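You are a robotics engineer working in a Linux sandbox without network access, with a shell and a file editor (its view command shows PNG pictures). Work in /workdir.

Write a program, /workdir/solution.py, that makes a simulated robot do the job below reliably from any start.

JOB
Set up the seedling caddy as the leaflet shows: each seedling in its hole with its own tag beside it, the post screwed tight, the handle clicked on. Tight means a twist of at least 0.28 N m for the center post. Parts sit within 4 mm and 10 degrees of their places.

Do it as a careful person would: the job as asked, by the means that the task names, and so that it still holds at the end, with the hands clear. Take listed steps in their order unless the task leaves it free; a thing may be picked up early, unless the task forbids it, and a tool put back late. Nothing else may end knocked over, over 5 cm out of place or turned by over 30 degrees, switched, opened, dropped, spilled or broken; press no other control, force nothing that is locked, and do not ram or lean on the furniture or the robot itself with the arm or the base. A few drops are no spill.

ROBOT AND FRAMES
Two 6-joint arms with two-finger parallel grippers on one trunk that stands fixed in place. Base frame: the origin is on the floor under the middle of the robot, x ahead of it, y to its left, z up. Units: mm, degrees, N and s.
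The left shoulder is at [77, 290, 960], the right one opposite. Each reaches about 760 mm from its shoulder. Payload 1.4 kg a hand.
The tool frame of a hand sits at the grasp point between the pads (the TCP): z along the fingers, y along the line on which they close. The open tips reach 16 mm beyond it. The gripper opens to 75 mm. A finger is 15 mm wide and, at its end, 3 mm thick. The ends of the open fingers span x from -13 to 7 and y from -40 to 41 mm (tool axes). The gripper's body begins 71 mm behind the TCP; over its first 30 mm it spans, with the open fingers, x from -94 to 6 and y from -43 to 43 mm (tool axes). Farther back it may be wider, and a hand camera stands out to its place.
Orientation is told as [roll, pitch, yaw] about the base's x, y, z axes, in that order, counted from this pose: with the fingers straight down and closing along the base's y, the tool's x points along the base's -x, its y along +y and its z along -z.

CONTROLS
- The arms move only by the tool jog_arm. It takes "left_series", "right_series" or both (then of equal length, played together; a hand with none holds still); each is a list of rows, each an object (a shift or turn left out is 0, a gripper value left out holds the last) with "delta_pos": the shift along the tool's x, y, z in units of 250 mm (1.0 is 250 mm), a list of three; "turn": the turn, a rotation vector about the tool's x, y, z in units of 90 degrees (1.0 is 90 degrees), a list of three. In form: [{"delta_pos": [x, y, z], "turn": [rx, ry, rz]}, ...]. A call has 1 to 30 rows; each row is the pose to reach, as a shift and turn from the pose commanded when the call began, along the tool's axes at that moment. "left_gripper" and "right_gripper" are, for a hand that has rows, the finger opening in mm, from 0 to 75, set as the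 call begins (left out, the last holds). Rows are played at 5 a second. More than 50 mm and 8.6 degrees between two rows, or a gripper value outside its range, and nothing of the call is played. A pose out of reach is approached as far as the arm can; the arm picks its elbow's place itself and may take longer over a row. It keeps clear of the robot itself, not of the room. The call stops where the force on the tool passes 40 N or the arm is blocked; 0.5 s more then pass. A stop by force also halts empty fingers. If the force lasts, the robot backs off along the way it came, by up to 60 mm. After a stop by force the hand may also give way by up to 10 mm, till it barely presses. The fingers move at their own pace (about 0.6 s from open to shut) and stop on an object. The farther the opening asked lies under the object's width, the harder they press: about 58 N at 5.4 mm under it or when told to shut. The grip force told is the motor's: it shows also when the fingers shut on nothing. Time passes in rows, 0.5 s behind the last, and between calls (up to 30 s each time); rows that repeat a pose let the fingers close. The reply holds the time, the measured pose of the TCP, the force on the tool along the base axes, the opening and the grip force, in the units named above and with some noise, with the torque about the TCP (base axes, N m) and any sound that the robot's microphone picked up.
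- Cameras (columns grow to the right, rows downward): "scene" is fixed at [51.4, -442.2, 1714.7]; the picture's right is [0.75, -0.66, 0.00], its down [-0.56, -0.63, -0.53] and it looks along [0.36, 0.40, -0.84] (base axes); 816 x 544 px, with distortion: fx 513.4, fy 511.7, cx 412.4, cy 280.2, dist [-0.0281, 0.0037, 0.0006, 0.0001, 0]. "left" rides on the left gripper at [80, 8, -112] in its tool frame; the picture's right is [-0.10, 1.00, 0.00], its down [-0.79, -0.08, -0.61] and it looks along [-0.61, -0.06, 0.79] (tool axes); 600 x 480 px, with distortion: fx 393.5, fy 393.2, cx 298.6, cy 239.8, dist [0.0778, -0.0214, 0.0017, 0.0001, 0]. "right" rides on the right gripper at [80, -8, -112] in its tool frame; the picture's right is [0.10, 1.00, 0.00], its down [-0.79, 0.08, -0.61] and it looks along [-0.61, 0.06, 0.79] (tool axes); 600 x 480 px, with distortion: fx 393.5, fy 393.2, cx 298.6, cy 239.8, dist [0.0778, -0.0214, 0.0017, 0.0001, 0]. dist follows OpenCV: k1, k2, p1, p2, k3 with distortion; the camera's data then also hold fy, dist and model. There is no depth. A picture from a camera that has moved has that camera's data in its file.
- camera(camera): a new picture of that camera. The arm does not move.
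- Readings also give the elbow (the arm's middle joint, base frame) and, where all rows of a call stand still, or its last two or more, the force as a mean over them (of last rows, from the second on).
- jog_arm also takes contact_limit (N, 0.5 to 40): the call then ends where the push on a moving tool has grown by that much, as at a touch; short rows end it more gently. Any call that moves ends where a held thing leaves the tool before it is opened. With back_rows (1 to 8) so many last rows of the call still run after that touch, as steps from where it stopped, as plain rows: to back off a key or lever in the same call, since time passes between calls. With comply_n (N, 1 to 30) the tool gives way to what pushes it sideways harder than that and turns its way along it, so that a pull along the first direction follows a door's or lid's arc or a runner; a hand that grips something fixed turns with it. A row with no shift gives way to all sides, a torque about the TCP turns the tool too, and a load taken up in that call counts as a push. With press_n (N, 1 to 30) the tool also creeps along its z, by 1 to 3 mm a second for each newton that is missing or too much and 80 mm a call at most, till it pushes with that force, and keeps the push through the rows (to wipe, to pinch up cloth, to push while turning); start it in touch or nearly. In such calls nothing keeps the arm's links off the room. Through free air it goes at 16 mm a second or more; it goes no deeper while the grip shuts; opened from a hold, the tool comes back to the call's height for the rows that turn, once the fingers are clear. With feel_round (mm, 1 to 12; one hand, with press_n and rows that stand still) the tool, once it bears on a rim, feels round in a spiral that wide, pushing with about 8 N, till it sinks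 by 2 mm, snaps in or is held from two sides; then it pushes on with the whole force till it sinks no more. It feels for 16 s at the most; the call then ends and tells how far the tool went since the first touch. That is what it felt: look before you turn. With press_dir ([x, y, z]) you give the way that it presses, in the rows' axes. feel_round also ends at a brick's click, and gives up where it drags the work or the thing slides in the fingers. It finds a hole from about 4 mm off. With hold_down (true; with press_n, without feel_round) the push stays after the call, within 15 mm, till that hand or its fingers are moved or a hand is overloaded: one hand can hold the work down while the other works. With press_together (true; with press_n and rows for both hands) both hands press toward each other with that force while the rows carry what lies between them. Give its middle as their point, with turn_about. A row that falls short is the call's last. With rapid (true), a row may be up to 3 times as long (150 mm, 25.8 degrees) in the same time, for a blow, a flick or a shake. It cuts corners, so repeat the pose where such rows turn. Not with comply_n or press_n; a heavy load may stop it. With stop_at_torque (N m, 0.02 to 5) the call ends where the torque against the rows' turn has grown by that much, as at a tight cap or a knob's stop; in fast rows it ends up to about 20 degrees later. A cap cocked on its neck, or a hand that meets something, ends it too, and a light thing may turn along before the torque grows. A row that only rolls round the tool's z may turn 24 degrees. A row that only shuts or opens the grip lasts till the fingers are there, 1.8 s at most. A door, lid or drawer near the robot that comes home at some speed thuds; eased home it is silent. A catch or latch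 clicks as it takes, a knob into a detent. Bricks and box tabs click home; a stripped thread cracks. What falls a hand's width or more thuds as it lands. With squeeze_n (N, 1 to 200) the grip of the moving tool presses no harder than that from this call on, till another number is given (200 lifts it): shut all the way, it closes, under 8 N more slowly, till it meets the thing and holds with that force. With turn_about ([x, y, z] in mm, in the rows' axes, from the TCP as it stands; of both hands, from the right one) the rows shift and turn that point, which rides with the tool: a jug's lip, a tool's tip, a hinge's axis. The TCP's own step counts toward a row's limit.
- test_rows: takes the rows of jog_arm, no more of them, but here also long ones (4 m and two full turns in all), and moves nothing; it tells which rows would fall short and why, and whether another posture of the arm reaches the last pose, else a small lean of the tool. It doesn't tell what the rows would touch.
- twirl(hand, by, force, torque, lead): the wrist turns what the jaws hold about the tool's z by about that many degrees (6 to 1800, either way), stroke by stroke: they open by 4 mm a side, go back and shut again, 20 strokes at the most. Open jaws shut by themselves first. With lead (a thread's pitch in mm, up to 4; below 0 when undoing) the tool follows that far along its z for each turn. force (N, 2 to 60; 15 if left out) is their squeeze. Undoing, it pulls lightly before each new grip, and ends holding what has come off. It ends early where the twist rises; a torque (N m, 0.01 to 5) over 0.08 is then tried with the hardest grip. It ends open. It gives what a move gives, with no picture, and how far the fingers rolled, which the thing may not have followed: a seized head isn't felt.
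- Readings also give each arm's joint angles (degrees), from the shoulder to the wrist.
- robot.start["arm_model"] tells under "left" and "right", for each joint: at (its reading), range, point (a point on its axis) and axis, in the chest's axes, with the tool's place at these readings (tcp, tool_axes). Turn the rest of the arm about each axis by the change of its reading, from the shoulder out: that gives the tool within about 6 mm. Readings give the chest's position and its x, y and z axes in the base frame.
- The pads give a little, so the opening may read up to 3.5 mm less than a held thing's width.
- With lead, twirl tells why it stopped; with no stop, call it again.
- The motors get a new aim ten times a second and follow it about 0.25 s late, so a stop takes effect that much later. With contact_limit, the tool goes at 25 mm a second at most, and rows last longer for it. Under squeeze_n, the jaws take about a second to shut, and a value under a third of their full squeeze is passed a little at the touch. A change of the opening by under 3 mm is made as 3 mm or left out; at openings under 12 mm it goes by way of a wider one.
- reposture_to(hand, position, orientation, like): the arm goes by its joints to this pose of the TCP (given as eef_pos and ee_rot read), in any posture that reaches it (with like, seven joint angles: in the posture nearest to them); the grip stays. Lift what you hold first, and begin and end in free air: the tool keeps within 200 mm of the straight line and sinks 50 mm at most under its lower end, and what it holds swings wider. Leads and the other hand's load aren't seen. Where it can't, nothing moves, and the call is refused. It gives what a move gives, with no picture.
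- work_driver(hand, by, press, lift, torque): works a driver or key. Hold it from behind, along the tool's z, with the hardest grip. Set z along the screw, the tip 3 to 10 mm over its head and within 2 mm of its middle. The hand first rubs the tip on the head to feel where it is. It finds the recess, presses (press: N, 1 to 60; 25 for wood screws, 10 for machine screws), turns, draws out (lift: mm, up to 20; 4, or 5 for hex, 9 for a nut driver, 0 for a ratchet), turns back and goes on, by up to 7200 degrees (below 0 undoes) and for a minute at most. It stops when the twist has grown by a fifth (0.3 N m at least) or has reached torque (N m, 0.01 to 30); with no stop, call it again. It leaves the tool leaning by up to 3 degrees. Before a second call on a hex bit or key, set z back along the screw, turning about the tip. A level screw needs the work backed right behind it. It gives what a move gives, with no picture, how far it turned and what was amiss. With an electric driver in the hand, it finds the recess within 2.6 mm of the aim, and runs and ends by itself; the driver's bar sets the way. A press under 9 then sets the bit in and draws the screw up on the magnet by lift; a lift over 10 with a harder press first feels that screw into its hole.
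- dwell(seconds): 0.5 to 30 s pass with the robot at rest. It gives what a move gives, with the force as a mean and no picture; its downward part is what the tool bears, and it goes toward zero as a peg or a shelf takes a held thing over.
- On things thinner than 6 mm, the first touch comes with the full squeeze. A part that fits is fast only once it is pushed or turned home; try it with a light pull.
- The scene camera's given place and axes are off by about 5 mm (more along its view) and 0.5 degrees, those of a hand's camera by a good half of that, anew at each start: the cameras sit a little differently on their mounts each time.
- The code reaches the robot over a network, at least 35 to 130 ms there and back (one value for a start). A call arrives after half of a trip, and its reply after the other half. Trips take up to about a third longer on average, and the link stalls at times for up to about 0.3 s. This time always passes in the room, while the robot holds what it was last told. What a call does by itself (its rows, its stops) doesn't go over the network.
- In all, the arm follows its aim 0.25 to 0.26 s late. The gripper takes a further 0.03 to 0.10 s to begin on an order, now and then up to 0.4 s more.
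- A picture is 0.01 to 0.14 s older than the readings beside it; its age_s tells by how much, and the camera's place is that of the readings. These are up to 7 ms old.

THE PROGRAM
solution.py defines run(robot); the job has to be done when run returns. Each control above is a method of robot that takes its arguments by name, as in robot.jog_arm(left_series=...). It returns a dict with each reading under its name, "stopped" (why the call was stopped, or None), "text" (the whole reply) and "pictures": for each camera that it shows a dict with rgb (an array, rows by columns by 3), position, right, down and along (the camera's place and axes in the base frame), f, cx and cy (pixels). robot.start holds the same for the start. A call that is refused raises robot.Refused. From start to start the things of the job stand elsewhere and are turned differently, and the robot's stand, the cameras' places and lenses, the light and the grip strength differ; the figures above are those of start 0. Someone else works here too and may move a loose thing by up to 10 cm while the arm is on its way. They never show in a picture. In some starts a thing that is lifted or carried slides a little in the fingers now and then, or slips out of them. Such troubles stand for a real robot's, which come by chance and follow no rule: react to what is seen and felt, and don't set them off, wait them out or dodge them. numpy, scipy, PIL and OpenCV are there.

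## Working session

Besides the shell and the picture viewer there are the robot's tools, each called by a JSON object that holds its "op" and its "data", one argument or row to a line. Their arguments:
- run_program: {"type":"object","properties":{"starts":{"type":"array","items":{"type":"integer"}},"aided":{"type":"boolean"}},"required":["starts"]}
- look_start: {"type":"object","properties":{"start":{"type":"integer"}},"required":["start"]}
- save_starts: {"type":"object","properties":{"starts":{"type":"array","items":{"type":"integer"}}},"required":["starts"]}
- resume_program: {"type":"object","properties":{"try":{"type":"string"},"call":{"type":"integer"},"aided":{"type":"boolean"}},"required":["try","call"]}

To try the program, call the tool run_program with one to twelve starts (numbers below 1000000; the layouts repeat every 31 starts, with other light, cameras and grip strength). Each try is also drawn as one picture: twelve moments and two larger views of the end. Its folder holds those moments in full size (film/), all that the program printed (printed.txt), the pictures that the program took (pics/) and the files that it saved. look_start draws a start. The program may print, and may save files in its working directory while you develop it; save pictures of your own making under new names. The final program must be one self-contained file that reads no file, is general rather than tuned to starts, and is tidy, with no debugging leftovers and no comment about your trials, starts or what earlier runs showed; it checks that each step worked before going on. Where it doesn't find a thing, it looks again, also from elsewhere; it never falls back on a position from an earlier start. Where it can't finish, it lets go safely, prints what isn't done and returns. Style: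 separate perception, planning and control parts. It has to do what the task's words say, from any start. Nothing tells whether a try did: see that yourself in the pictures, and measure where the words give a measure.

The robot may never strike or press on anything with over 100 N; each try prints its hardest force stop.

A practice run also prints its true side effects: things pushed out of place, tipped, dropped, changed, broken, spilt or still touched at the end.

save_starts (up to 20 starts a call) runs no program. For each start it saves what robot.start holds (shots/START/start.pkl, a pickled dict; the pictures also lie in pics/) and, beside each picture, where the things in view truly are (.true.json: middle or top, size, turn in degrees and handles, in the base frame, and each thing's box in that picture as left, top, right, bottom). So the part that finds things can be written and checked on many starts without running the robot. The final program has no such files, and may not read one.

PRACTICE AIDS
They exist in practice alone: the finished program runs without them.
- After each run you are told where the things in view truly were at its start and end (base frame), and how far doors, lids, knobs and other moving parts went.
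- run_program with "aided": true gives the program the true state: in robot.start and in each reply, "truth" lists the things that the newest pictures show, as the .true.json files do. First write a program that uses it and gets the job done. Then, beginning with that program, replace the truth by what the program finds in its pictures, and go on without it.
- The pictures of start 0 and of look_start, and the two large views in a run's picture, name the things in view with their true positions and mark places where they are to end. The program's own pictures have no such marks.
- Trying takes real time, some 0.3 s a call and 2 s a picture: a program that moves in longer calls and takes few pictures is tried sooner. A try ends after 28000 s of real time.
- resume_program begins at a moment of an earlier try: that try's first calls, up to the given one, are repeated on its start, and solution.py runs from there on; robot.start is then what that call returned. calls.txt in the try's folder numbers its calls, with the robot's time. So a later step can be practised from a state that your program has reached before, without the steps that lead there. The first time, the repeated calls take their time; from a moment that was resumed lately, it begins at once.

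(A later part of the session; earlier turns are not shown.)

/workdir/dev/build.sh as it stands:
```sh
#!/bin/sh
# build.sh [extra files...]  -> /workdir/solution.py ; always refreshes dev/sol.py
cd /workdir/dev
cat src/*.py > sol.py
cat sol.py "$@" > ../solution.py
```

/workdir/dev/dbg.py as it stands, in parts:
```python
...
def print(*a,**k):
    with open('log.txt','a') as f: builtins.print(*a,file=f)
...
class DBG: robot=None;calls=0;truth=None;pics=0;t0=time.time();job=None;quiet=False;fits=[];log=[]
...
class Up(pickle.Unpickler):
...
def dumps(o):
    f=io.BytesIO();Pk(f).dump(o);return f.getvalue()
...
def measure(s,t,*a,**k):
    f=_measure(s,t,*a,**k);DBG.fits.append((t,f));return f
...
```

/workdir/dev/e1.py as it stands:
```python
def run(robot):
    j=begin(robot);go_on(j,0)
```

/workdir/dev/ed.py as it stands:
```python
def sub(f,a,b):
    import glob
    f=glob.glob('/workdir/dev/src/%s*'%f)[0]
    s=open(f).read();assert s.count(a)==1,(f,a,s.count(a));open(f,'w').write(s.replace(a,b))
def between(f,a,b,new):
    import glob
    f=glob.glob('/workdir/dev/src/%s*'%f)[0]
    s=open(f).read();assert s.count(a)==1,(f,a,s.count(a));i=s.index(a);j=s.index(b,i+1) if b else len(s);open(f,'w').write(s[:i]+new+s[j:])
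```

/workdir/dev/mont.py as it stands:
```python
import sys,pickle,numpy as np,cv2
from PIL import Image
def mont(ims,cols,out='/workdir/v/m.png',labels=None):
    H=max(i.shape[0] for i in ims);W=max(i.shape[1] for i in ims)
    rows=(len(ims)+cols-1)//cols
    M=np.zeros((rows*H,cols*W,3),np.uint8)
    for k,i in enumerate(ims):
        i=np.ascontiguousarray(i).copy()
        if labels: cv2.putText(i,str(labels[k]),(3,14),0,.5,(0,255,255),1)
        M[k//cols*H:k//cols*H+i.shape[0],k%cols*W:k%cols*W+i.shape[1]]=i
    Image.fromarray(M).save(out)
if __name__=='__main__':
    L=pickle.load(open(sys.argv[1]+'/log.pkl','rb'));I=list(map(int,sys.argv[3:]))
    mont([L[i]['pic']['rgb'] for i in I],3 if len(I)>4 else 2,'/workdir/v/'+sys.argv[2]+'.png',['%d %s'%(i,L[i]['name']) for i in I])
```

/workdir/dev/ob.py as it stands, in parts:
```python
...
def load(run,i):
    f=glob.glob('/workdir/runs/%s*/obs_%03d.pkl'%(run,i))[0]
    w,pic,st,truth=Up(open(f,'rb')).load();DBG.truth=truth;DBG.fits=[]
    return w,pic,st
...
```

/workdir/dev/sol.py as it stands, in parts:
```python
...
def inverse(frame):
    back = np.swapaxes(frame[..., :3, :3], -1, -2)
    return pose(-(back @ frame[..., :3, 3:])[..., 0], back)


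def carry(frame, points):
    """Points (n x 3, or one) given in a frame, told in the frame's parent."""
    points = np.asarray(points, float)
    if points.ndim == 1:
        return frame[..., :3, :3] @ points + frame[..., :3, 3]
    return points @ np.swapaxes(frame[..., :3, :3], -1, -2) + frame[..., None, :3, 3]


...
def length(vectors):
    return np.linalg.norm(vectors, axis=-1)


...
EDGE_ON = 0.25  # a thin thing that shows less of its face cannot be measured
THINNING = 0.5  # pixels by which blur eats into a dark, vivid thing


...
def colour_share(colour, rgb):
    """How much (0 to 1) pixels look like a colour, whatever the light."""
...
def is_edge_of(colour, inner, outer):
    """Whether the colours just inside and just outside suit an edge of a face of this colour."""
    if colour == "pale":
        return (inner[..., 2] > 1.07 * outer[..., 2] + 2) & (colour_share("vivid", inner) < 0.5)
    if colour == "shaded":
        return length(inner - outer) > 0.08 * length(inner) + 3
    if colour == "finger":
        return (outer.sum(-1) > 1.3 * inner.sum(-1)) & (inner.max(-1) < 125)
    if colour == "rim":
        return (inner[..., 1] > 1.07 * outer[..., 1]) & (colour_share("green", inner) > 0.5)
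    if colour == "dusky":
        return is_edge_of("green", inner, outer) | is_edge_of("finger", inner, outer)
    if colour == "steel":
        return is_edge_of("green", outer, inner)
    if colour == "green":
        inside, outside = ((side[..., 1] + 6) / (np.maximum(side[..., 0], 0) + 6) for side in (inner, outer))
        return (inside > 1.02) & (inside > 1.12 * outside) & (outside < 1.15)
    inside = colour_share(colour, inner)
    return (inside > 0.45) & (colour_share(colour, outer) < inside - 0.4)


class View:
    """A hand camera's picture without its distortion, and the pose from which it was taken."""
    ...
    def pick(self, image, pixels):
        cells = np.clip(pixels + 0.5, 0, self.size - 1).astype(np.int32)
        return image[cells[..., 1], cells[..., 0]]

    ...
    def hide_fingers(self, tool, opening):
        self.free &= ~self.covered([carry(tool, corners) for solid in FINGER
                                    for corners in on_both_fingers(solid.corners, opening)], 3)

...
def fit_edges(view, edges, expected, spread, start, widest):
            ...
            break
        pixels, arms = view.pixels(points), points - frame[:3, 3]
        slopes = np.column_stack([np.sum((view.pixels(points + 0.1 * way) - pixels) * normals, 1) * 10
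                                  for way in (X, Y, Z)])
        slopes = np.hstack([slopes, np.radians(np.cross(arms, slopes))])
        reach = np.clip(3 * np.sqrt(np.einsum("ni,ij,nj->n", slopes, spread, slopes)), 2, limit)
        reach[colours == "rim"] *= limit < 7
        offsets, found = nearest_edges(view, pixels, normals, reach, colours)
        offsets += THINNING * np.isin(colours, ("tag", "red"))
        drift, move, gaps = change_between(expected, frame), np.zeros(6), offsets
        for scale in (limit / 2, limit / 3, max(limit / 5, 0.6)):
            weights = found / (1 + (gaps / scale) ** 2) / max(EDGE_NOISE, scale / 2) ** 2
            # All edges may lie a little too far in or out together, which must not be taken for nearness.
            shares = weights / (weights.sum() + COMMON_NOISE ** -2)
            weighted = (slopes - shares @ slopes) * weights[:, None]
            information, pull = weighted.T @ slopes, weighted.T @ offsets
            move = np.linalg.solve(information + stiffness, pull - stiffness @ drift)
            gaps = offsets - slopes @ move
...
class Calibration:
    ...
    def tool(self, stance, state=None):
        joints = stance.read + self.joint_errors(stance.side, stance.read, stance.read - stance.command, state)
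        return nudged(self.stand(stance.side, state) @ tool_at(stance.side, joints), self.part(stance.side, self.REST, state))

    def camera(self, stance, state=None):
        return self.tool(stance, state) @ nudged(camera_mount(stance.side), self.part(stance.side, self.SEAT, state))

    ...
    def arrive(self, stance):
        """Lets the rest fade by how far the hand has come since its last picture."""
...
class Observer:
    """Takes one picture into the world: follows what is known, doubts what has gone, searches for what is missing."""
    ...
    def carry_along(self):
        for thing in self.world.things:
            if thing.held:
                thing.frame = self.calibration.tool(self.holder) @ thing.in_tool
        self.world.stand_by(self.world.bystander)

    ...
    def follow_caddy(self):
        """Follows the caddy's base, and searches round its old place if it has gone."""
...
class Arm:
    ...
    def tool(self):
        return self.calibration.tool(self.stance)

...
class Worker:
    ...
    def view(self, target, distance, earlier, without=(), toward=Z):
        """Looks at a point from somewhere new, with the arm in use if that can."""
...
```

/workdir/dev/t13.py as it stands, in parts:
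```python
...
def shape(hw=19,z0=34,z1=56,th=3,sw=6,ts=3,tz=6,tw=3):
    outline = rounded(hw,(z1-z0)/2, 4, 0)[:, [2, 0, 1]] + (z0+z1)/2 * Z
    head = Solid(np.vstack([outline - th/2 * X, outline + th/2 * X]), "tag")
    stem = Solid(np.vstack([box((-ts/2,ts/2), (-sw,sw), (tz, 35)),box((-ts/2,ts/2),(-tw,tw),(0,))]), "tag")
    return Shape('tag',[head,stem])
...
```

View /workdir/v/m.png

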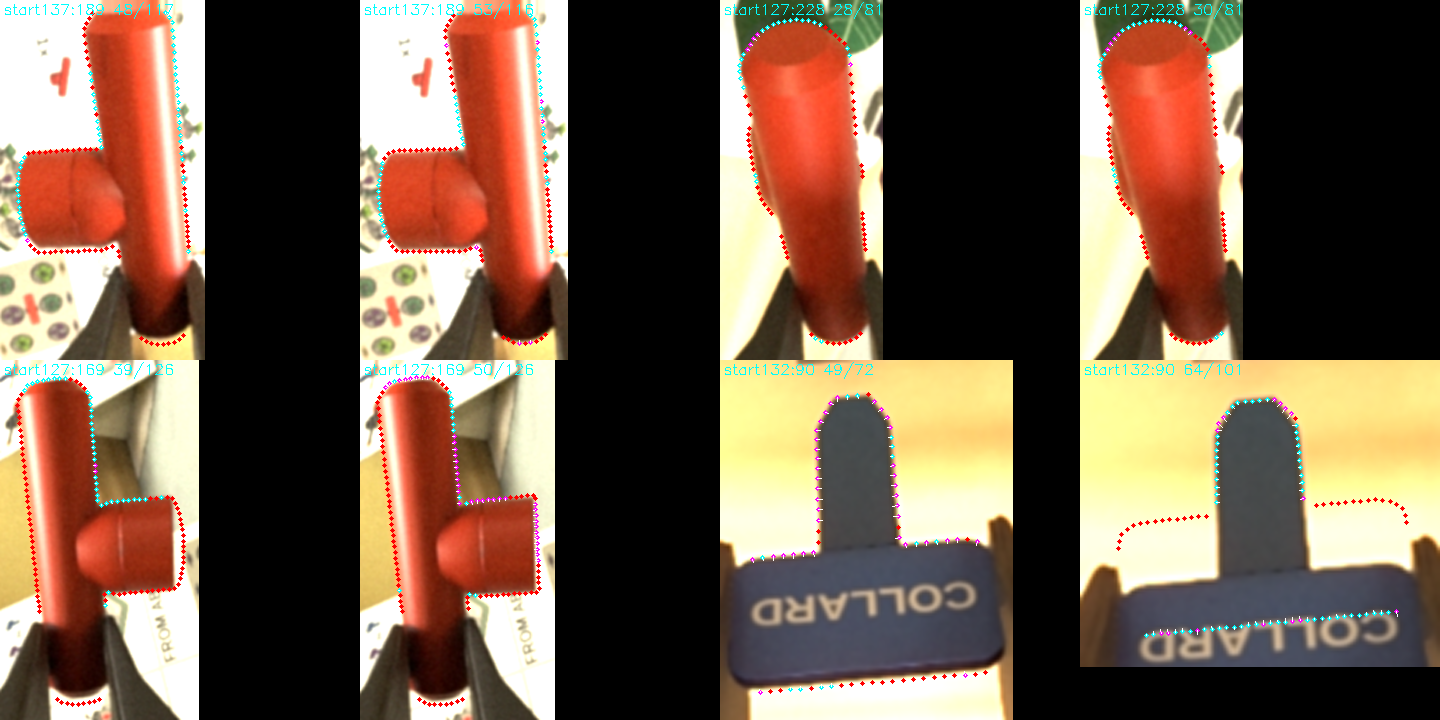

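```bash
cd /workdir/dev; cat > t53.py <<'E'
from ob import *
import builtins,collections
# cache observers for held pictures
C=[]
for d in sorted(glob.glob('/workdir/runs/037_*')):
    run=d.split('/')[-1];n=len(glob.glob(d+'/obs_*'));board=None;cnt=collections.Counter()
    for k in range(1,n+1):
        w,pic,st=load(run,k);T=DBG.truth or []
        b=[x for x in T if 'board' in x['name']]
        if b: board=np.array(b[0]['centre'],float)
        h=[t for t in w.things if t.held]
        if not h or not h[0].shape.needs_spotter: continue
        t=h[0];key=(t.shape.name,w.bystander is None,tuple(t.gripped[:3,3].round(3)))
        cnt[key]+=1
        if cnt[key]>(2 if key[1] else 1): continue
        t.taken=t.gripped
        v=View(pic);o=Observer(w,v,st)
        w.pictures+=1;o.calibration.arrive(st);v.frame=o.calibration.camera(st);o.carry_along();v.hide_fingers(o.calibration.tool(st),st.opening);o.follow_caddy()
        v.shares={}
        C.append((run,k,w,st,pic,v.frame,board,T))
open('/tmp/heldcache.pkl','wb').write(dumps(C));builtins.print(len(C))
E
python3 t53.py; cat > t54.py <<'E'
from ob import *
import builtins,collections
C=Up(open('/tmp/heldcache.pkl','rb')).load();R=collections.defaultdict(list)
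for run,k,w,st,pic,fr,board,T in C:
    v=View(pic);v.frame=fr;o=Observer(w,v,st);v.hide_fingers(o.calibration.tool(st),st.opening);t=[t for t in w.things if t.held][0]
    f=o.measure(t)
    if f.seen<20: continue
    oo=np.array([board[0]+20,board[1],750]);m=carry(inverse(w.bench)@f.frame,t.shape.centre);c=[x for x in T if t.shape.name in x['name']]
    e=min((m-(x['centre']-oo) for x in c),key=length) if c else np.full(3,np.nan)
    R[t.shape.name,'aside' if w.bystander else 'own'].append((f.quality,*e))
for k,r in sorted(R.items()):
    r=np.array(r);ok=length(r[:,1:])<6
    builtins.print(k,len(r),'q pct',np.percentile(r[ok,0],[0,5,20,50]),'err mean',r[ok,1:].mean(0),'sd',r[ok,1:].std(0))
E
python3 t54.py; cp -r src /tmp/src_a
cat > p5.py <<'E'
from ed import *
sub('40_','''        offsets += THINNING * np.isin(colours, ("tag", "red"))
''','''        glaring = np.median(view.pick(view.rgb, pixels + (offsets[:, None] + 3) * normals), 1) > 245
        offsets += np.isin(colours, ("tag", "red")) * np.where(glaring, GLARE_THINNING, THINNING)
''')
sub('40_','''THINNING = 0.5  # pixels by which blur eats into a dark, vivid thing
''','''THINNING, GLARE_THINNING = 0.5, 1.1  # pixels by which blur and glare eat into a dark, vivid thing
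''')
E
PYTHONPATH=. python3 p5.py; ./build.sh dbg.py e1.py; echo glare; python3 t54.py
cat > p6.py <<'E'
from ed import *
sub('40_','''    inside = colour_share(colour, inner)
''','''    if colour == "red":
        inside, outside = ((side[..., 0] + 6) / (np.maximum(side[..., 1], 0) + 6) for side in (inner, outer))
        return (inside > 1.45) & (inside > 1.25 * outside) & (outside < 1.7)
    inside = colour_share(colour, inner)
''')
E
PYTHONPATH=. python3 p6.py; ./build.sh dbg.py e1.py; echo red; python3 t54.py
```

```text
315
('handle', 'aside') 11 q pct [0.56 0.58 0.72 0.85] err mean [-0.34  0.39 -0.09] sd [0.67 0.66 0.49]
('handle', 'own') 20 q pct [0.35 0.41 0.55 0.8 ] err mean [ 0.01 -0.26 -0.47] sd [0.87 0.77 0.89]
('post', 'aside') 13 q pct [0.77 0.81 0.86 0.93] err mean [-0.21  0.38  0.1 ] sd [0.73 0.8  0.81]
('post', 'own') 29 q pct [0.6  0.65 0.89 0.98] err mean [-0.28 -0.23  0.78] sd [1.1  1.2  1.01]
('tag', 'aside') 80 q pct [0.6  0.82 0.93 0.97] err mean [-0.2   0.15  0.03] sd [0.74 0.82 0.49]
('tag', 'own') 161 q pct [0.67 0.79 0.9  0.97] err mean [ 0.22  0.2  -0.08] sd [0.88 0.62 0.76]
glare
('handle', 'aside') 11 q pct [0.56 0.58 0.72 0.85] err mean [-0.34  0.39 -0.09] sd [0.67 0.66 0.49]
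('handle', 'own') 20 q pct [0.35 0.41 0.53 0.8 ] err mean [ 0.   -0.26 -0.47] sd [0.88 0.77 0.89]
('post', 'aside') 13 q pct [0.77 0.81 0.86 0.93] err mean [-0.21  0.38  0.1 ] sd [0.73 0.8  0.81]
('post', 'own') 29 q pct [0.6  0.65 0.89 0.98] err mean [-0.28 -0.23  0.78] sd [1.1  1.2  1.01]
('tag', 'aside') 80 q pct [0.6  0.82 0.93 0.97] err mean [-0.2   0.15  0.03] sd [0.74 0.82 0.49]
('tag', 'own') 161 q pct [0.67 0.79 0.9  0.97] err mean [ 0.21  0.2  -0.07] sd [0.88 0.62 0.76]
red
('handle', 'aside') 11 q pct [0.58 0.58 0.86 0.92] err mean [-0.27  0.4   0.03] sd [0.67 0.66 0.47]
('handle', 'own') 20 q pct [0.68 0.74 0.96 0.99] err mean [ 0.09 -0.24 -0.54] sd [0.85 0.74 1.02]
('post', 'aside') 13 q pct [0.77 0.81 0.86 0.93] err mean [-0.21  0.38  0.1 ] sd [0.73 0.8  0.81]
('post', 'own') 29 q pct [0.6  0.65 0.89 0.98] err mean [-0.28 -0.23  0.78] sd [1.1  1.2  1.01]
('tag', 'aside') 80 q pct [0.6  0.82 0.93 0.97] err mean [-0.2   0.15  0.03] sd [0.74 0.82 0.49]
('tag', 'own') 161 q pct [0.67 0.79 0.9  0.97] err mean [ 0.21  0.2  -0.07] sd [0.88 0.62 0.76]
```

```bash
cd /workdir/dev; cp /tmp/src_a/40_perception.py src/40_perception.py; PYTHONPATH=. python3 p6.py; ./build.sh dbg.py e1.py; tail -12 mock.py | cut -c1-220; (timeout 560 python3 mock.py 2 7 24 > /tmp/m1.txt 2>&1 &  timeout 560 python3 mock.py 1 10 28 > /tmp/m2.txt 2>&1; wait); tail -n 12 /tmp/m1.txt /tmp/m2.txt | cut -c1-200
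```

```text
def cs(s):
    _cs(s)
    if s.spotter_out:
        d=s.world.calibration.camera(s.arms[-s.arm.side].stance)[:3,3]-s.held.frame[:3,3];LOG.append('(%d,%d,%d)'%(length(d),heading(d),90-angle_between(d,Z)))
    else: LOG.append('(no spotter)')
Worker.call_spotter=cs
_eff=Arm.effort
Arm.effort=lambda s,*a:0*_eff(s,*a)
Arm.FRICTION=Arm.FRICTION*0.05;Arm.DITHER=Arm.DITHER*0.01
if __name__=='__main__':
  for K in map(int,sys.argv[1:]):
    t0=time.time();r=Fake();r.job=Job(r);LOG.clear();r.job.work();builtins.print(K,r.n,'%.0fs'%(time.time()-t0),' '.join(LOG)[:420],flush=True)
==> /tmp/m1.txt <==
2 346 9s (324,-119,30) (294,120,30) (385,-119,37) (385,119,37) (324,-119,30) (324,119,30) (294,120,30) (383,-89,22) (352,-104,15) The caddy is set up.
7 359 15s (294,120,30) (294,120,30) (385,-119,37) (385,119,37) (355,119,37) (324,120,30) (294,120,30) (295,-150,37) (325,-134,37) The caddy is set up.
24 343 11s (324,-119,30) (294,120,30) (385,-119,37) (385,119,37) (324,-119,30) (324,119,30) (294,120,30) (383,-89,22) (263,-104,23) The caddy is set up.

==> /tmp/m2.txt <==
1 330 12s (324,-120,30) (294,120,30) (385,-119,37) (385,119,37) (324,-119,30) (324,119,30) (294,120,30) (234,-104,30) (326,-120,37) The caddy is set up.
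10 350 14s (355,-119,37) (295,119,30) (325,-119,37) (295,119,30) (324,-119,30) (294,-120,30) (324,119,30) (295,119,30) (324,-89,30) Trouble: the hand has no clear way (263,-74,23) The caddy is set up.
28 326 13s (355,-119,37) (385,119,37) (294,119,30) (355,119,37) (324,119,30) (294,119,30) (295,119,30) (294,-89,30) (325,-119,37) The caddy is set up.
```

{"op": "run_program", "data": {
  "starts": [156,157,159,162,164,165,167,169,172,176,179,183],
  "aided": true
}}

```text
start 156: the program ran to its end; ended at 1375 s after 635 calls; force stops 0; side effects: none; picture: runs/039_start156/film.png
truly, at the start (base frame, mm): cup plate middle [594.0, 429.0, 764.0], turned -15.0 degrees; collard seedling middle [599.0, -111.0, 794.0], turned -100.0 degrees; collard tag middle [409.0, -280.0, 778.0], turned -90.0 degrees; kohlrabi seedling middle [473.0, -119.0, 794.0], turned 106.0 degrees; kohlrabi tag middle [359.0, -280.0, 778.0], turned -90.0 degrees; mustard seedling middle [599.0, -195.0, 795.0], turned -88.0 degrees; mustard tag middle [359.0, -110.0, 778.0], turned -90.0 degrees; mustard seedling middle [473.0, -307.0, 795.0], turned 134.0 degrees; mustard tag middle [409.0, -195.0, 778.0], turned -90.0 degrees; collard seedling middle [527.0, -216.0, 794.0], turned -170.0 degrees; collard tag middle [409.0, -110.0, 778.0], turned -90.0 degrees; kohlrabi seedling middle [577.0, -422.0, 764.0], turned 5.0 degrees; kohlrabi tag middle [359.0, -195.0, 778.0], turned -90.0 degrees; center post middle [356.0, 272.0, 762.0], turned -4.0 degrees; carry handle middle [376.0, 344.0, 761.0], turned -178.0 degrees; caddy board middle [494.0, 80.0, 754.0], turned -90.0 degrees
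truly, at the end (base frame, mm): cup plate middle [514.0, 80.0, 783.0], turned -90.0 degrees; collard seedling middle [472.0, 161.0, 798.0], turned -29.0 degrees; collard tag middle [599.0, 79.0, 808.0], turned -89.0 degrees; kohlrabi seedling middle [470.0, 81.0, 798.0], turned -164.0 degrees; kohlrabi tag middle [598.0, 0.0, 808.0], turned -93.0 degrees; mustard seedling middle [558.0, 160.0, 799.0], turned -53.0 degrees; mustard tag middle [600.0, 159.0, 808.0], turned -90.0 degrees; mustard seedling middle [470.0, 1.0, 799.0], turned -102.0 degrees; mustard tag middle [428.0, 1.0, 808.0], turned -90.0 degrees; collard seedling middle [558.0, 80.0, 798.0], turned -105.0 degrees; collard tag middle [430.0, 160.0, 808.0], turned -92.0 degrees; kohlrabi seedling middle [557.0, 1.0, 798.0], turned 133.0 degrees; kohlrabi tag middle [429.0, 81.0, 808.0], turned -90.0 degrees; center post middle [514.0, 79.0, 851.0], turned -152.0 degrees; carry handle middle [514.0, 79.0, 911.0], turned 90.0 degrees

start 157: the program ran to its end; ended at 1605 s after 731 calls; force stops 0; side effects: none; picture: runs/039_start157/film.png
truly, at the start (base frame, mm): cup plate middle [564.0, 384.0, 764.0], turned -90.0 degrees; collard seedling middle [649.0, -110.0, 794.0], turned -100.0 degrees; collard tag middle [459.0, -280.0, 778.0], turned -90.0 degrees; kohlrabi seedling middle [569.0, -92.0, 794.0], turned 113.0 degrees; kohlrabi tag middle [409.0, -280.0, 778.0], turned -90.0 degrees; mustard seedling middle [673.0, -206.0, 795.0], turned -93.0 degrees; mustard tag middle [409.0, -110.0, 778.0], turned -90.0 degrees; mustard seedling middle [568.0, -295.0, 795.0], turned -122.0 degrees; mustard tag middle [459.0, -195.0, 778.0], turned -90.0 degrees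; collard seedling middle [510.0, -188.0, 794.0], turned 27.0 degrees; collard tag middle [459.0, -110.0, 778.0], turned -90.0 degrees; kohlrabi seedling middle [672.0, -314.0, 794.0], turned -126.0 degrees; kohlrabi tag middle [409.0, -195.0, 778.0], turned -90.0 degrees; center post middle [430.0, 305.0, 762.0], turned -77.0 degrees; carry handle middle [349.0, 442.0, 751.0], turned 91.0 degrees; caddy board middle [544.0, 80.0, 754.0], turned -90.0 degrees
truly, at the end (base frame, mm): cup plate middle [548.0, 77.0, 783.0], turned -90.0 degrees; collard seedling middle [505.0, 156.0, 798.0], turned -57.0 degrees; collard tag middle [634.0, 76.0, 808.0], turned -90.0 degrees; kohlrabi seedling middle [505.0, 77.0, 798.0], turned -177.0 degrees; kohlrabi tag middle [631.0, -4.0, 808.0], turned -90.0 degrees; mustard seedling middle [505.0, -4.0, 799.0], turned -97.0 degrees; mustard tag middle [634.0, 156.0, 808.0], turned -90.0 degrees; mustard seedling middle [592.0, 156.0, 799.0], turned -103.0 degrees; mustard tag middle [461.0, -2.0, 808.0], turned -90.0 degrees; collard seedling middle [593.0, 76.0, 798.0], turned 27.0 degrees; collard tag middle [464.0, 157.0, 808.0], turned -90.0 degrees; kohlrabi seedling middle [591.0, -4.0, 798.0], turned -139.0 degrees; kohlrabi tag middle [461.0, 78.0, 808.0], turned -90.0 degrees; center post middle [549.0, 77.0, 851.0], turned -152.0 degrees; carry handle middle [549.0, 77.0, 911.0], turned 89.0 degrees

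start 159: the program ran to its end; ended at 1248 s after 586 calls; force stops 0; side effects: none; picture: runs/039_start159/film.png
truly, at the start (base frame, mm): cup plate middle [488.0, 419.0, 764.0], turned 6.0 degrees; collard seedling middle [499.0, -110.0, 794.0], turned -100.0 degrees; collard tag middle [309.0, -280.0, 778.0], turned -90.0 degrees; kohlrabi seedling middle [382.0, -105.0, 794.0], turned -21.0 degrees; kohlrabi tag middle [259.0, -280.0, 778.0], turned -90.0 degrees; mustard seedling middle [499.0, -195.0, 795.0], turned -88.0 degrees; mustard tag middle [259.0, -110.0, 778.0], turned -90.0 degrees; mustard seedling middle [419.0, -290.0, 795.0], turned 4.0 degrees; mustard tag middle [309.0, -195.0, 778.0], turned -90.0 degrees; collard seedling middle [368.0, -199.0, 794.0], turned 48.0 degrees; collard tag middle [309.0, -110.0, 778.0], turned -90.0 degrees; kohlrabi seedling middle [532.0, -335.0, 794.0], turned -149.0 degrees; kohlrabi tag middle [259.0, -195.0, 778.0], turned -90.0 degrees; center post middle [277.0, 354.0, 762.0], turned 150.0 degrees; carry handle middle [255.0, 457.0, 761.0], turned 141.0 degrees; green drip tray middle [414.0, 80.0, 780.0], turned -90.0 degrees
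truly, at the end (base frame, mm): cup plate middle [415.0, 81.0, 783.0], turned -89.0 degrees; collard seedling middle [372.0, 162.0, 798.0], turned -28.0 degrees; collard tag middle [503.0, 81.0, 808.0], turned -89.0 degrees; kohlrabi seedling middle [373.0, 81.0, 798.0], turned -18.0 degrees; kohlrabi tag middle [503.0, 2.0, 808.0], turned -89.0 degrees; mustard seedling middle [458.0, 160.0, 799.0], turned -65.0 degrees; mustard tag middle [499.0, 161.0, 808.0], turned -90.0 degrees; mustard seedling middle [373.0, 2.0, 799.0], turned 3.0 degrees; mustard tag middle [331.0, 0.0, 808.0], turned -90.0 degrees; collard seedling middle [459.0, 83.0, 798.0], turned -13.0 degrees; kohlrabi seedling middle [459.0, 3.0, 798.0], turned 84.0 degrees; kohlrabi tag middle [333.0, 81.0, 808.0], turned -89.0 degrees; center post middle [415.0, 81.0, 851.0], turned 55.0 degrees; carry handle middle [415.0, 81.0, 911.0], turned 90.0 degrees; dosing cup middle [604.0, -680.0, 925.0], turned -90.0 degrees; lock ring middle [604.0, -680.0, 899.0], turned -90.0 degrees

start 162: the program ran to its end; ended at 1452 s after 663 calls; force stops 0; side effects: none; picture: runs/039_start162/film.png
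truly, at the start (base frame, mm): cup plate middle [557.0, 289.0, 764.0], turned -83.0 degrees; collard seedling middle [660.0, -213.0, 794.0], turned 90.0 degrees; collard tag middle [459.0, -380.0, 778.0], turned -90.0 degrees; kohlrabi seedling middle [554.0, -210.0, 794.0], turned -100.0 degrees; mustard seedling middle [679.0, -339.0, 795.0], turned -70.0 degrees; mustard tag middle [409.0, -210.0, 778.0], turned -90.0 degrees; mustard seedling middle [601.0, -372.0, 795.0], turned -82.0 degrees; mustard tag middle [459.0, -295.0, 778.0], turned -90.0 degrees; collard seedling middle [554.0, -296.0, 794.0], turned -88.0 degrees; collard tag middle [459.0, -210.0, 778.0], turned -90.0 degrees; kohlrabi seedling middle [617.0, -522.0, 764.0], turned -2.0 degrees; kohlrabi tag middle [409.0, -295.0, 778.0], turned -90.0 degrees; center post middle [360.0, 196.0, 757.0], turned -104.0 degrees; carry handle middle [404.0, 364.0, 761.0], turned 94.0 degrees; caddy board middle [544.0, -20.0, 754.0], turned -90.0 degrees; green drip tray middle [564.0, -20.0, 780.0], turned -90.0 degrees
truly, at the end (base frame, mm): cup plate middle [545.0, -17.0, 783.0], turned -90.0 degrees; collard seedling middle [502.0, 64.0, 798.0], turned 59.0 degrees; collard tag middle [628.0, -17.0, 808.0], turned -90.0 degrees; kohlrabi seedling middle [588.0, -96.0, 798.0], turned -26.0 degrees; kohlrabi tag middle [628.0, -97.0, 808.0], turned -90.0 degrees; mustard seedling middle [588.0, 62.0, 799.0], turned -46.0 degrees; mustard tag middle [458.0, -96.0, 808.0], turned -90.0 degrees; mustard seedling middle [501.0, -98.0, 799.0], turned -98.0 degrees; mustard tag middle [628.0, 62.0, 808.0], turned -90.0 degrees; collard seedling middle [588.0, -16.0, 798.0], turned 18.0 degrees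; collard tag middle [459.0, 63.0, 808.0], turned -90.0 degrees; kohlrabi seedling middle [502.0, -17.0, 798.0], turned 66.0 degrees; kohlrabi tag middle [458.0, -17.0, 808.0], turned -90.0 degrees; center post middle [546.0, -17.0, 851.0], turned 62.0 degrees; carry handle middle [546.0, -17.0, 911.0], turned 90.0 degrees

start 164: the program ran to its end; ended at 1272 s after 578 calls; force stops 0; side effects: none; picture: runs/039_start164/film.png
truly, at the start (base frame, mm): cup plate middle [544.0, 365.0, 764.0], turned -90.0 degrees; collard seedling middle [599.0, -111.0, 794.0], turned -100.0 degrees; collard tag middle [409.0, -280.0, 778.0], turned -90.0 degrees; kohlrabi seedling middle [519.0, -91.0, 794.0], turned -47.0 degrees; kohlrabi tag middle [359.0, -280.0, 778.0], turned -90.0 degrees; mustard seedling middle [613.0, -199.0, 795.0], turned -36.0 degrees; mustard tag middle [359.0, -110.0, 778.0], turned -90.0 degrees; mustard seedling middle [515.0, -260.0, 795.0], turned -79.0 degrees; mustard tag middle [409.0, -195.0, 778.0], turned -90.0 degrees; collard seedling middle [529.0, -181.0, 794.0], turned 7.0 degrees; collard tag middle [409.0, -110.0, 778.0], turned -90.0 degrees; kohlrabi seedling middle [599.0, -346.0, 794.0], turned -23.0 degrees; kohlrabi tag middle [359.0, -195.0, 778.0], turned -90.0 degrees; center post middle [306.0, 360.0, 752.0], turned 162.0 degrees; carry handle middle [355.0, 432.0, 761.0], turned -136.0 degrees; caddy board middle [494.0, 80.0, 754.0], turned -90.0 degrees
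truly, at the end (base frame, mm): cup plate middle [513.0, 81.0, 783.0], turned -90.0 degrees; collard seedling middle [471.0, 161.0, 798.0], turned -62.0 degrees; collard tag middle [598.0, 81.0, 808.0], turned -90.0 degrees; kohlrabi seedling middle [470.0, 79.0, 798.0], turned -18.0 degrees; kohlrabi tag middle [598.0, 1.0, 808.0], turned -90.0 degrees; mustard seedling middle [556.0, 160.0, 799.0], turned -51.0 degrees; mustard tag middle [598.0, 161.0, 808.0], turned -89.0 degrees; mustard seedling middle [471.0, 1.0, 799.0], turned -121.0 degrees; mustard tag middle [428.0, 1.0, 808.0], turned -89.0 degrees; collard seedling middle [556.0, 82.0, 798.0], turned 88.0 degrees; collard tag middle [428.0, 160.0, 808.0], turned -90.0 degrees; kohlrabi seedling middle [557.0, 2.0, 798.0], turned -27.0 degrees; kohlrabi tag middle [428.0, 81.0, 808.0], turned -90.0 degrees; center post middle [513.0, 80.0, 851.0], turned 65.0 degrees; carry handle middle [513.0, 80.0, 911.0], turned 89.0 degrees

start 165: the program ran to its end; ended at 1404 s after 636 calls; force stops 0; side effects: none; picture: runs/039_start165/film.png
truly, at the start (base frame, mm): cup plate middle [456.0, 464.0, 761.0], turned -180.0 degrees; collard seedling middle [499.0, -111.0, 794.0], turned -100.0 degrees; collard tag middle [309.0, -280.0, 778.0], turned -90.0 degrees; kohlrabi seedling middle [359.0, -100.0, 794.0], turned -167.0 degrees; kohlrabi tag middle [259.0, -280.0, 778.0], turned -90.0 degrees; mustard seedling middle [499.0, -195.0, 795.0], turned -88.0 degrees; mustard tag middle [259.0, -110.0, 778.0], turned -90.0 degrees; mustard seedling middle [381.0, -278.0, 795.0], turned -158.0 degrees; mustard tag middle [309.0, -195.0, 778.0], turned -90.0 degrees;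 collard seedling middle [360.0, -195.0, 794.0], turned -82.0 degrees; collard tag middle [309.0, -110.0, 778.0], turned -90.0 degrees; kohlrabi seedling middle [509.0, -299.0, 794.0], turned 32.0 degrees; kohlrabi tag middle [259.0, -195.0, 778.0], turned -90.0 degrees; center post middle [269.0, 290.0, 803.0], turned -90.0 degrees; carry handle middle [240.0, 376.0, 761.0], turned -62.0 degrees; green drip tray middle [414.0, 80.0, 780.0], turned -90.0 degrees
truly, at the end (base frame, mm): cup plate middle [413.0, 84.0, 783.0], turned 90.0 degrees; collard seedling middle [370.0, 165.0, 798.0], turned -126.0 degrees; collard tag middle [499.0, 84.0, 808.0], turned -90.0 degrees; kohlrabi seedling middle [372.0, 85.0, 798.0], turned -35.0 degrees; kohlrabi tag middle [496.0, 4.0, 808.0], turned -90.0 degrees; mustard seedling middle [458.0, 166.0, 799.0], turned 16.0 degrees; mustard tag middle [499.0, 164.0, 808.0], turned -90.0 degrees; mustard seedling middle [371.0, 5.0, 799.0], turned -150.0 degrees; mustard tag middle [328.0, 5.0, 808.0], turned -90.0 degrees; collard seedling middle [457.0, 83.0, 798.0], turned -135.0 degrees; collard tag middle [329.0, 165.0, 808.0], turned -90.0 degrees; kohlrabi seedling middle [457.0, 5.0, 798.0], turned -96.0 degrees; kohlrabi tag middle [328.0, 85.0, 808.0], turned -90.0 degrees; center post middle [414.0, 84.0, 851.0], turned 169.0 degrees; carry handle middle [414.0, 84.0, 911.0], turned 89.0 degrees; dosing cup middle [604.0, -680.0, 925.0], turned -90.0 degrees

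start 167: the program ran to its end; ended at 1633 s after 761 calls; force stops 0; side effects: none; picture: runs/039_start167/film.png
truly, at the start (base frame, mm): cup plate middle [594.0, 315.0, 764.0], turned -90.0 degrees; collard seedling middle [649.0, -161.0, 794.0], turned -100.0 degrees; collard tag middle [459.0, -330.0, 778.0], turned -90.0 degrees; kohlrabi seedling middle [520.0, -171.0, 794.0], turned 87.0 degrees; kohlrabi tag middle [409.0, -330.0, 778.0], turned -90.0 degrees; mustard seedling middle [646.0, -264.0, 795.0], turned 37.0 degrees; mustard tag middle [409.0, -160.0, 778.0], turned -90.0 degrees; mustard seedling middle [560.0, -365.0, 795.0], turned 147.0 degrees; mustard tag middle [459.0, -245.0, 778.0], turned -90.0 degrees; collard seedling middle [554.0, -246.0, 794.0], turned -88.0 degrees; collard tag middle [459.0, -160.0, 778.0], turned -90.0 degrees; kohlrabi seedling middle [665.0, -364.0, 794.0], turned -97.0 degrees; kohlrabi tag middle [409.0, -245.0, 778.0], turned -90.0 degrees; center post middle [412.0, 262.0, 762.0], turned -177.0 degrees; caddy board middle [544.0, 30.0, 754.0], turned -90.0 degrees; green drip tray middle [564.0, 30.0, 780.0], turned -90.0 degrees
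truly, at the end (base frame, mm): cup plate middle [542.0, 29.0, 783.0], turned -94.0 degrees; collard seedling middle [505.0, 112.0, 798.0], turned -115.0 degrees; collard tag middle [624.0, 22.0, 808.0], turned -94.0 degrees; kohlrabi seedling middle [499.0, 32.0, 798.0], turned 69.0 degrees; kohlrabi tag middle [619.0, -57.0, 808.0], turned -94.0 degrees; mustard seedling middle [591.0, 106.0, 799.0], turned 101.0 degrees; mustard tag middle [630.0, 102.0, 808.0], turned -94.0 degrees; mustard seedling middle [493.0, -47.0, 799.0], turned 122.0 degrees; mustard tag middle [449.0, -45.0, 808.0], turned -94.0 degrees; collard seedling middle [586.0, 26.0, 798.0], turned 4.0 degrees; collard tag middle [461.0, 115.0, 808.0], turned -94.0 degrees; kohlrabi seedling middle [579.0, -54.0, 798.0], turned -51.0 degrees; kohlrabi tag middle [455.0, 35.0, 808.0], turned -94.0 degrees; center post middle [542.0, 28.0, 851.0], turned 73.0 degrees; carry handle middle [542.0, 28.0, 911.0], turned 86.0 degrees

start 169: the program ran to its end; ended at 1453 s after 646 calls; force stops 0; side effects: none; picture: runs/039_start169/film.png
truly, at the start (base frame, mm): cup plate middle [496.0, 446.0, 764.0], turned 95.0 degrees; collard seedling middle [549.0, -10.0, 794.0], turned -100.0 degrees; collard tag middle [359.0, -180.0, 778.0], turned -90.0 degrees; kohlrabi seedling middle [423.0, 9.0, 794.0], turned 77.0 degrees; kohlrabi tag middle [309.0, -180.0, 778.0], turned -90.0 degrees; mustard seedling middle [549.0, -95.0, 795.0], turned -88.0 degrees; mustard tag middle [309.0, -10.0, 778.0], turned -90.0 degrees; mustard seedling middle [453.0, -163.0, 795.0], turned 93.0 degrees; mustard tag middle [359.0, -95.0, 778.0], turned -90.0 degrees; collard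 seedling middle [454.0, -95.0, 794.0], turned -88.0 degrees; collard tag middle [359.0, -10.0, 778.0], turned -90.0 degrees; kohlrabi seedling middle [574.0, -169.0, 794.0], turned -143.0 degrees; kohlrabi tag middle [309.0, -95.0, 778.0], turned -90.0 degrees; center post middle [273.0, 371.0, 760.0], turned 167.0 degrees; carry handle middle [255.0, 510.0, 755.0], turned 64.0 degrees; caddy board middle [444.0, 180.0, 754.0], turned -90.0 degrees
truly, at the end (base frame, mm): cup plate middle [467.0, 180.0, 783.0], turned 89.0 degrees; collard seedling middle [424.0, 260.0, 798.0], turned -20.0 degrees; collard tag middle [552.0, 179.0, 808.0], turned -90.0 degrees; kohlrabi seedling middle [424.0, 180.0, 798.0], turned 26.0 degrees; kohlrabi tag middle [552.0, 99.0, 808.0], turned -91.0 degrees; mustard seedling middle [509.0, 260.0, 799.0], turned -97.0 degrees; mustard tag middle [553.0, 259.0, 808.0], turned -91.0 degrees; mustard seedling middle [422.0, 102.0, 799.0], turned 103.0 degrees; mustard tag middle [382.0, 100.0, 808.0], turned -90.0 degrees; collard seedling middle [511.0, 181.0, 798.0], turned -1.0 degrees; collard tag middle [383.0, 261.0, 808.0], turned -90.0 degrees; kohlrabi seedling middle [509.0, 101.0, 798.0], turned -82.0 degrees; kohlrabi tag middle [382.0, 180.0, 808.0], turned -91.0 degrees; center post middle [467.0, 181.0, 851.0], turned -174.0 degrees; carry handle middle [467.0, 181.0, 911.0], turned 91.0 degrees; caddy board middle [444.0, 180.0, 754.0], turned -90.0 degrees

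start 172: the program ran to its end; ended at 1308 s after 614 calls; force stops 0; side effects: none; picture: runs/039_start172/film.png
truly, at the start (base frame, mm): cup plate middle [544.0, 315.0, 764.0], turned -90.0 degrees; collard seedling middle [630.0, -160.0, 794.0], turned -145.0 degrees; collard tag middle [409.0, -330.0, 778.0], turned -90.0 degrees; kohlrabi seedling middle [504.0, -160.0, 794.0], turned -100.0 degrees; kohlrabi tag middle [359.0, -330.0, 778.0], turned -90.0 degrees; mustard seedling middle [599.0, -245.0, 795.0], turned -88.0 degrees; mustard tag middle [359.0, -160.0, 778.0], turned -90.0 degrees; mustard seedling middle [523.0, -349.0, 795.0], turned -58.0 degrees; mustard tag middle [409.0, -245.0, 778.0], turned -90.0 degrees; collard seedling middle [474.0, -245.0, 794.0], turned -12.0 degrees; collard tag middle [409.0, -160.0, 778.0], turned -90.0 degrees; kohlrabi seedling middle [631.0, -352.0, 794.0], turned 161.0 degrees; kohlrabi tag middle [359.0, -245.0, 778.0], turned -90.0 degrees; center post middle [354.0, 256.0, 762.0], turned -107.0 degrees; carry handle middle [359.0, 415.0, 761.0], turned 19.0 degrees; caddy board middle [494.0, 30.0, 754.0], turned -90.0 degrees
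truly, at the end (base frame, mm): cup plate middle [514.0, 29.0, 783.0], turned -90.0 degrees; collard seedling middle [471.0, 109.0, 798.0], turned -119.0 degrees; collard tag middle [597.0, 29.0, 808.0], turned -90.0 degrees; kohlrabi seedling middle [471.0, 28.0, 798.0], turned -80.0 degrees; kohlrabi tag middle [599.0, -51.0, 808.0], turned -90.0 degrees; mustard seedling middle [558.0, 108.0, 799.0], turned -82.0 degrees; mustard tag middle [600.0, 109.0, 808.0], turned -90.0 degrees; mustard seedling middle [471.0, -51.0, 799.0], turned -140.0 degrees; mustard tag middle [429.0, -50.0, 808.0], turned -90.0 degrees; collard seedling middle [557.0, 30.0, 798.0], turned 95.0 degrees; collard tag middle [430.0, 110.0, 808.0], turned -91.0 degrees; kohlrabi seedling middle [556.0, -51.0, 798.0], turned -145.0 degrees; kohlrabi tag middle [429.0, 30.0, 808.0], turned -89.0 degrees; center post middle [514.0, 30.0, 851.0], turned -178.0 degrees; carry handle middle [514.0, 30.0, 911.0], turned 90.0 degrees

start 176: the program ran to its end; ended at 380 s after 179 calls; force stops 0; side effects: none; picture: runs/039_start176/film.png
truly, at the start (base frame, mm): cup plate middle [444.0, 315.0, 764.0], turned -90.0 degrees; collard seedling middle [499.0, -161.0, 794.0], turned -100.0 degrees; collard tag middle [309.0, -330.0, 778.0], turned -90.0 degrees; kohlrabi seedling middle [404.0, -160.0, 794.0], turned -100.0 degrees; kohlrabi tag middle [259.0, -330.0, 778.0], turned -90.0 degrees; mustard seedling middle [499.0, -245.0, 795.0], turned -88.0 degrees; mustard tag middle [259.0, -160.0, 778.0], turned -90.0 degrees; mustard seedling middle [433.0, -360.0, 795.0], turned -170.0 degrees; mustard tag middle [309.0, -245.0, 778.0], turned -90.0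 degrees; collard seedling middle [353.0, -259.0, 794.0], turned 5.0 degrees; collard tag middle [309.0, -160.0, 778.0], turned -90.0 degrees; kohlrabi seedling middle [515.0, -348.0, 794.0], turned 29.0 degrees; kohlrabi tag middle [259.0, -245.0, 778.0], turned -90.0 degrees; center post middle [227.0, 258.0, 760.0], turned -113.0 degrees; carry handle middle [230.0, 340.0, 761.0], turned 95.0 degrees; caddy board middle [394.0, 30.0, 754.0], turned -90.0 degrees
truly, at the end (base frame, mm): cup plate middle [450.0, 250.0, 778.0], turned -90.0 degrees; collard seedling middle [499.0, -161.0, 794.0], turned -100.0 degrees; mustard tag middle [259.0, -160.0, 778.0], turned -90.0 degrees; mustard seedling middle [433.0, -360.0, 795.0], turned -170.0 degrees; kohlrabi seedling middle [515.0, -348.0, 794.0], turned 29.0 degrees; center post middle [227.0, 258.0, 760.0], turned -113.0 degrees; carry handle middle [230.0, 340.0, 761.0], turned 95.0 degrees; dosing cup middle [604.0, -730.0, 925.0], turned -90.0 degrees; lock ring middle [604.0, -730.0, 899.0], turned -90.0 degrees; red tray middle [614.0, -540.0, 752.0], turned -90.0 degrees

start 179: the program ran to its end; ended at 1478 s after 682 calls; force stops 0; side effects: none; picture: runs/039_start179/film.png
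truly, at the start (base frame, mm): cup plate middle [594.0, 365.0, 764.0], turned -90.0 degrees; collard seedling middle [649.0, -110.0, 794.0], turned -100.0 degrees; collard tag middle [459.0, -280.0, 778.0], turned -90.0 degrees; kohlrabi seedling middle [504.0, -91.0, 794.0], turned 77.0 degrees; kohlrabi tag middle [409.0, -280.0, 778.0], turned -90.0 degrees; mustard seedling middle [667.0, -222.0, 795.0], turned -101.0 degrees; mustard tag middle [409.0, -110.0, 778.0], turned -90.0 degrees; mustard seedling middle [522.0, -318.0, 795.0], turned 36.0 degrees; mustard tag middle [459.0, -195.0, 778.0], turned -90.0 degrees; collard seedling middle [532.0, -204.0, 794.0], turned 145.0 degrees; collard tag middle [459.0, -110.0, 778.0], turned -90.0 degrees; kohlrabi seedling middle [662.0, -419.0, 764.0], turned 179.0 degrees; kohlrabi tag middle [409.0, -195.0, 778.0], turned -90.0 degrees; center post middle [398.0, 301.0, 762.0], turned -128.0 degrees; carry handle middle [367.0, 446.0, 760.0], turned 52.0 degrees; caddy board middle [544.0, 80.0, 754.0], turned -90.0 degrees
truly, at the end (base frame, mm): cup plate middle [542.0, 77.0, 783.0], turned -92.0 degrees; collard seedling middle [501.0, 157.0, 798.0], turned -71.0 degrees; collard tag middle [624.0, 74.0, 808.0], turned -92.0 degrees; kohlrabi seedling middle [498.0, 78.0, 798.0], turned 84.0 degrees; kohlrabi tag middle [622.0, -6.0, 808.0], turned -92.0 degrees; mustard seedling middle [587.0, 157.0, 799.0], turned -107.0 degrees; mustard tag middle [627.0, 154.0, 808.0], turned -92.0 degrees; mustard seedling middle [496.0, -2.0, 799.0], turned 123.0 degrees; mustard tag middle [452.0, 0.0, 808.0], turned -92.0 degrees; collard seedling middle [585.0, 78.0, 798.0], turned 95.0 degrees; collard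 tag middle [457.0, 159.0, 808.0], turned -92.0 degrees; kohlrabi seedling middle [583.0, -3.0, 798.0], turned -25.0 degrees; kohlrabi tag middle [454.0, 80.0, 808.0], turned -92.0 degrees; center post middle [542.0, 77.0, 851.0], turned 62.0 degrees; carry handle middle [542.0, 77.0, 911.0], turned 88.0 degrees

start 183: the program ran to its end; ended at 1284 s after 584 calls; force stops 0; side effects: none; picture: runs/039_start183/film.png
truly, at the start (base frame, mm): cup plate middle [494.0, 315.0, 764.0], turned -90.0 degrees; collard seedling middle [549.0, -160.0, 794.0], turned -100.0 degrees; collard tag middle [359.0, -330.0, 778.0], turned -90.0 degrees; kohlrabi seedling middle [469.0, -160.0, 794.0], turned 155.0 degrees; kohlrabi tag middle [309.0, -330.0, 778.0], turned -90.0 degrees; mustard seedling middle [549.0, -245.0, 795.0], turned -88.0 degrees; mustard tag middle [309.0, -160.0, 778.0], turned -90.0 degrees; mustard seedling middle [441.0, -363.0, 795.0], turned 45.0 degrees; mustard tag middle [359.0, -245.0, 778.0], turned -90.0 degrees; collard seedling middle [454.0, -245.0, 794.0], turned -88.0 degrees; collard tag middle [359.0, -160.0, 778.0], turned -90.0 degrees; kohlrabi seedling middle [556.0, -464.0, 764.0], turned 162.0 degrees; kohlrabi tag middle [309.0, -245.0, 778.0], turned -90.0 degrees; center post middle [280.0, 212.0, 759.0], turned -174.0 degrees; carry handle middle [299.0, 304.0, 761.0], turned 96.0 degrees; caddy board middle [444.0, 30.0, 754.0], turned -90.0 degrees
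truly, at the end (base frame, mm): cup plate middle [463.0, 32.0, 783.0], turned 90.0 degrees; collard seedling middle [420.0, 113.0, 798.0], turned -91.0 degrees; collard tag middle [548.0, 32.0, 808.0], turned -91.0 degrees; kohlrabi seedling middle [421.0, 33.0, 798.0], turned -180.0 degrees; kohlrabi tag middle [548.0, -48.0, 808.0], turned -90.0 degrees; mustard seedling middle [506.0, 112.0, 799.0], turned -35.0 degrees; mustard tag middle [546.0, 112.0, 808.0], turned -90.0 degrees; mustard seedling middle [421.0, -46.0, 799.0], turned 54.0 degrees; mustard tag middle [378.0, -48.0, 808.0], turned -90.0 degrees; collard seedling middle [506.0, 33.0, 798.0], turned 34.0 degrees; collard tag middle [378.0, 113.0, 808.0], turned -90.0 degrees; kohlrabi seedling middle [505.0, -47.0, 798.0], turned -131.0 degrees; kohlrabi tag middle [379.0, 33.0, 808.0], turned -90.0 degrees; center post middle [464.0, 32.0, 851.0], turned 67.0 degrees; carry handle middle [464.0, 32.0, 911.0], turned 90.0 degrees
```

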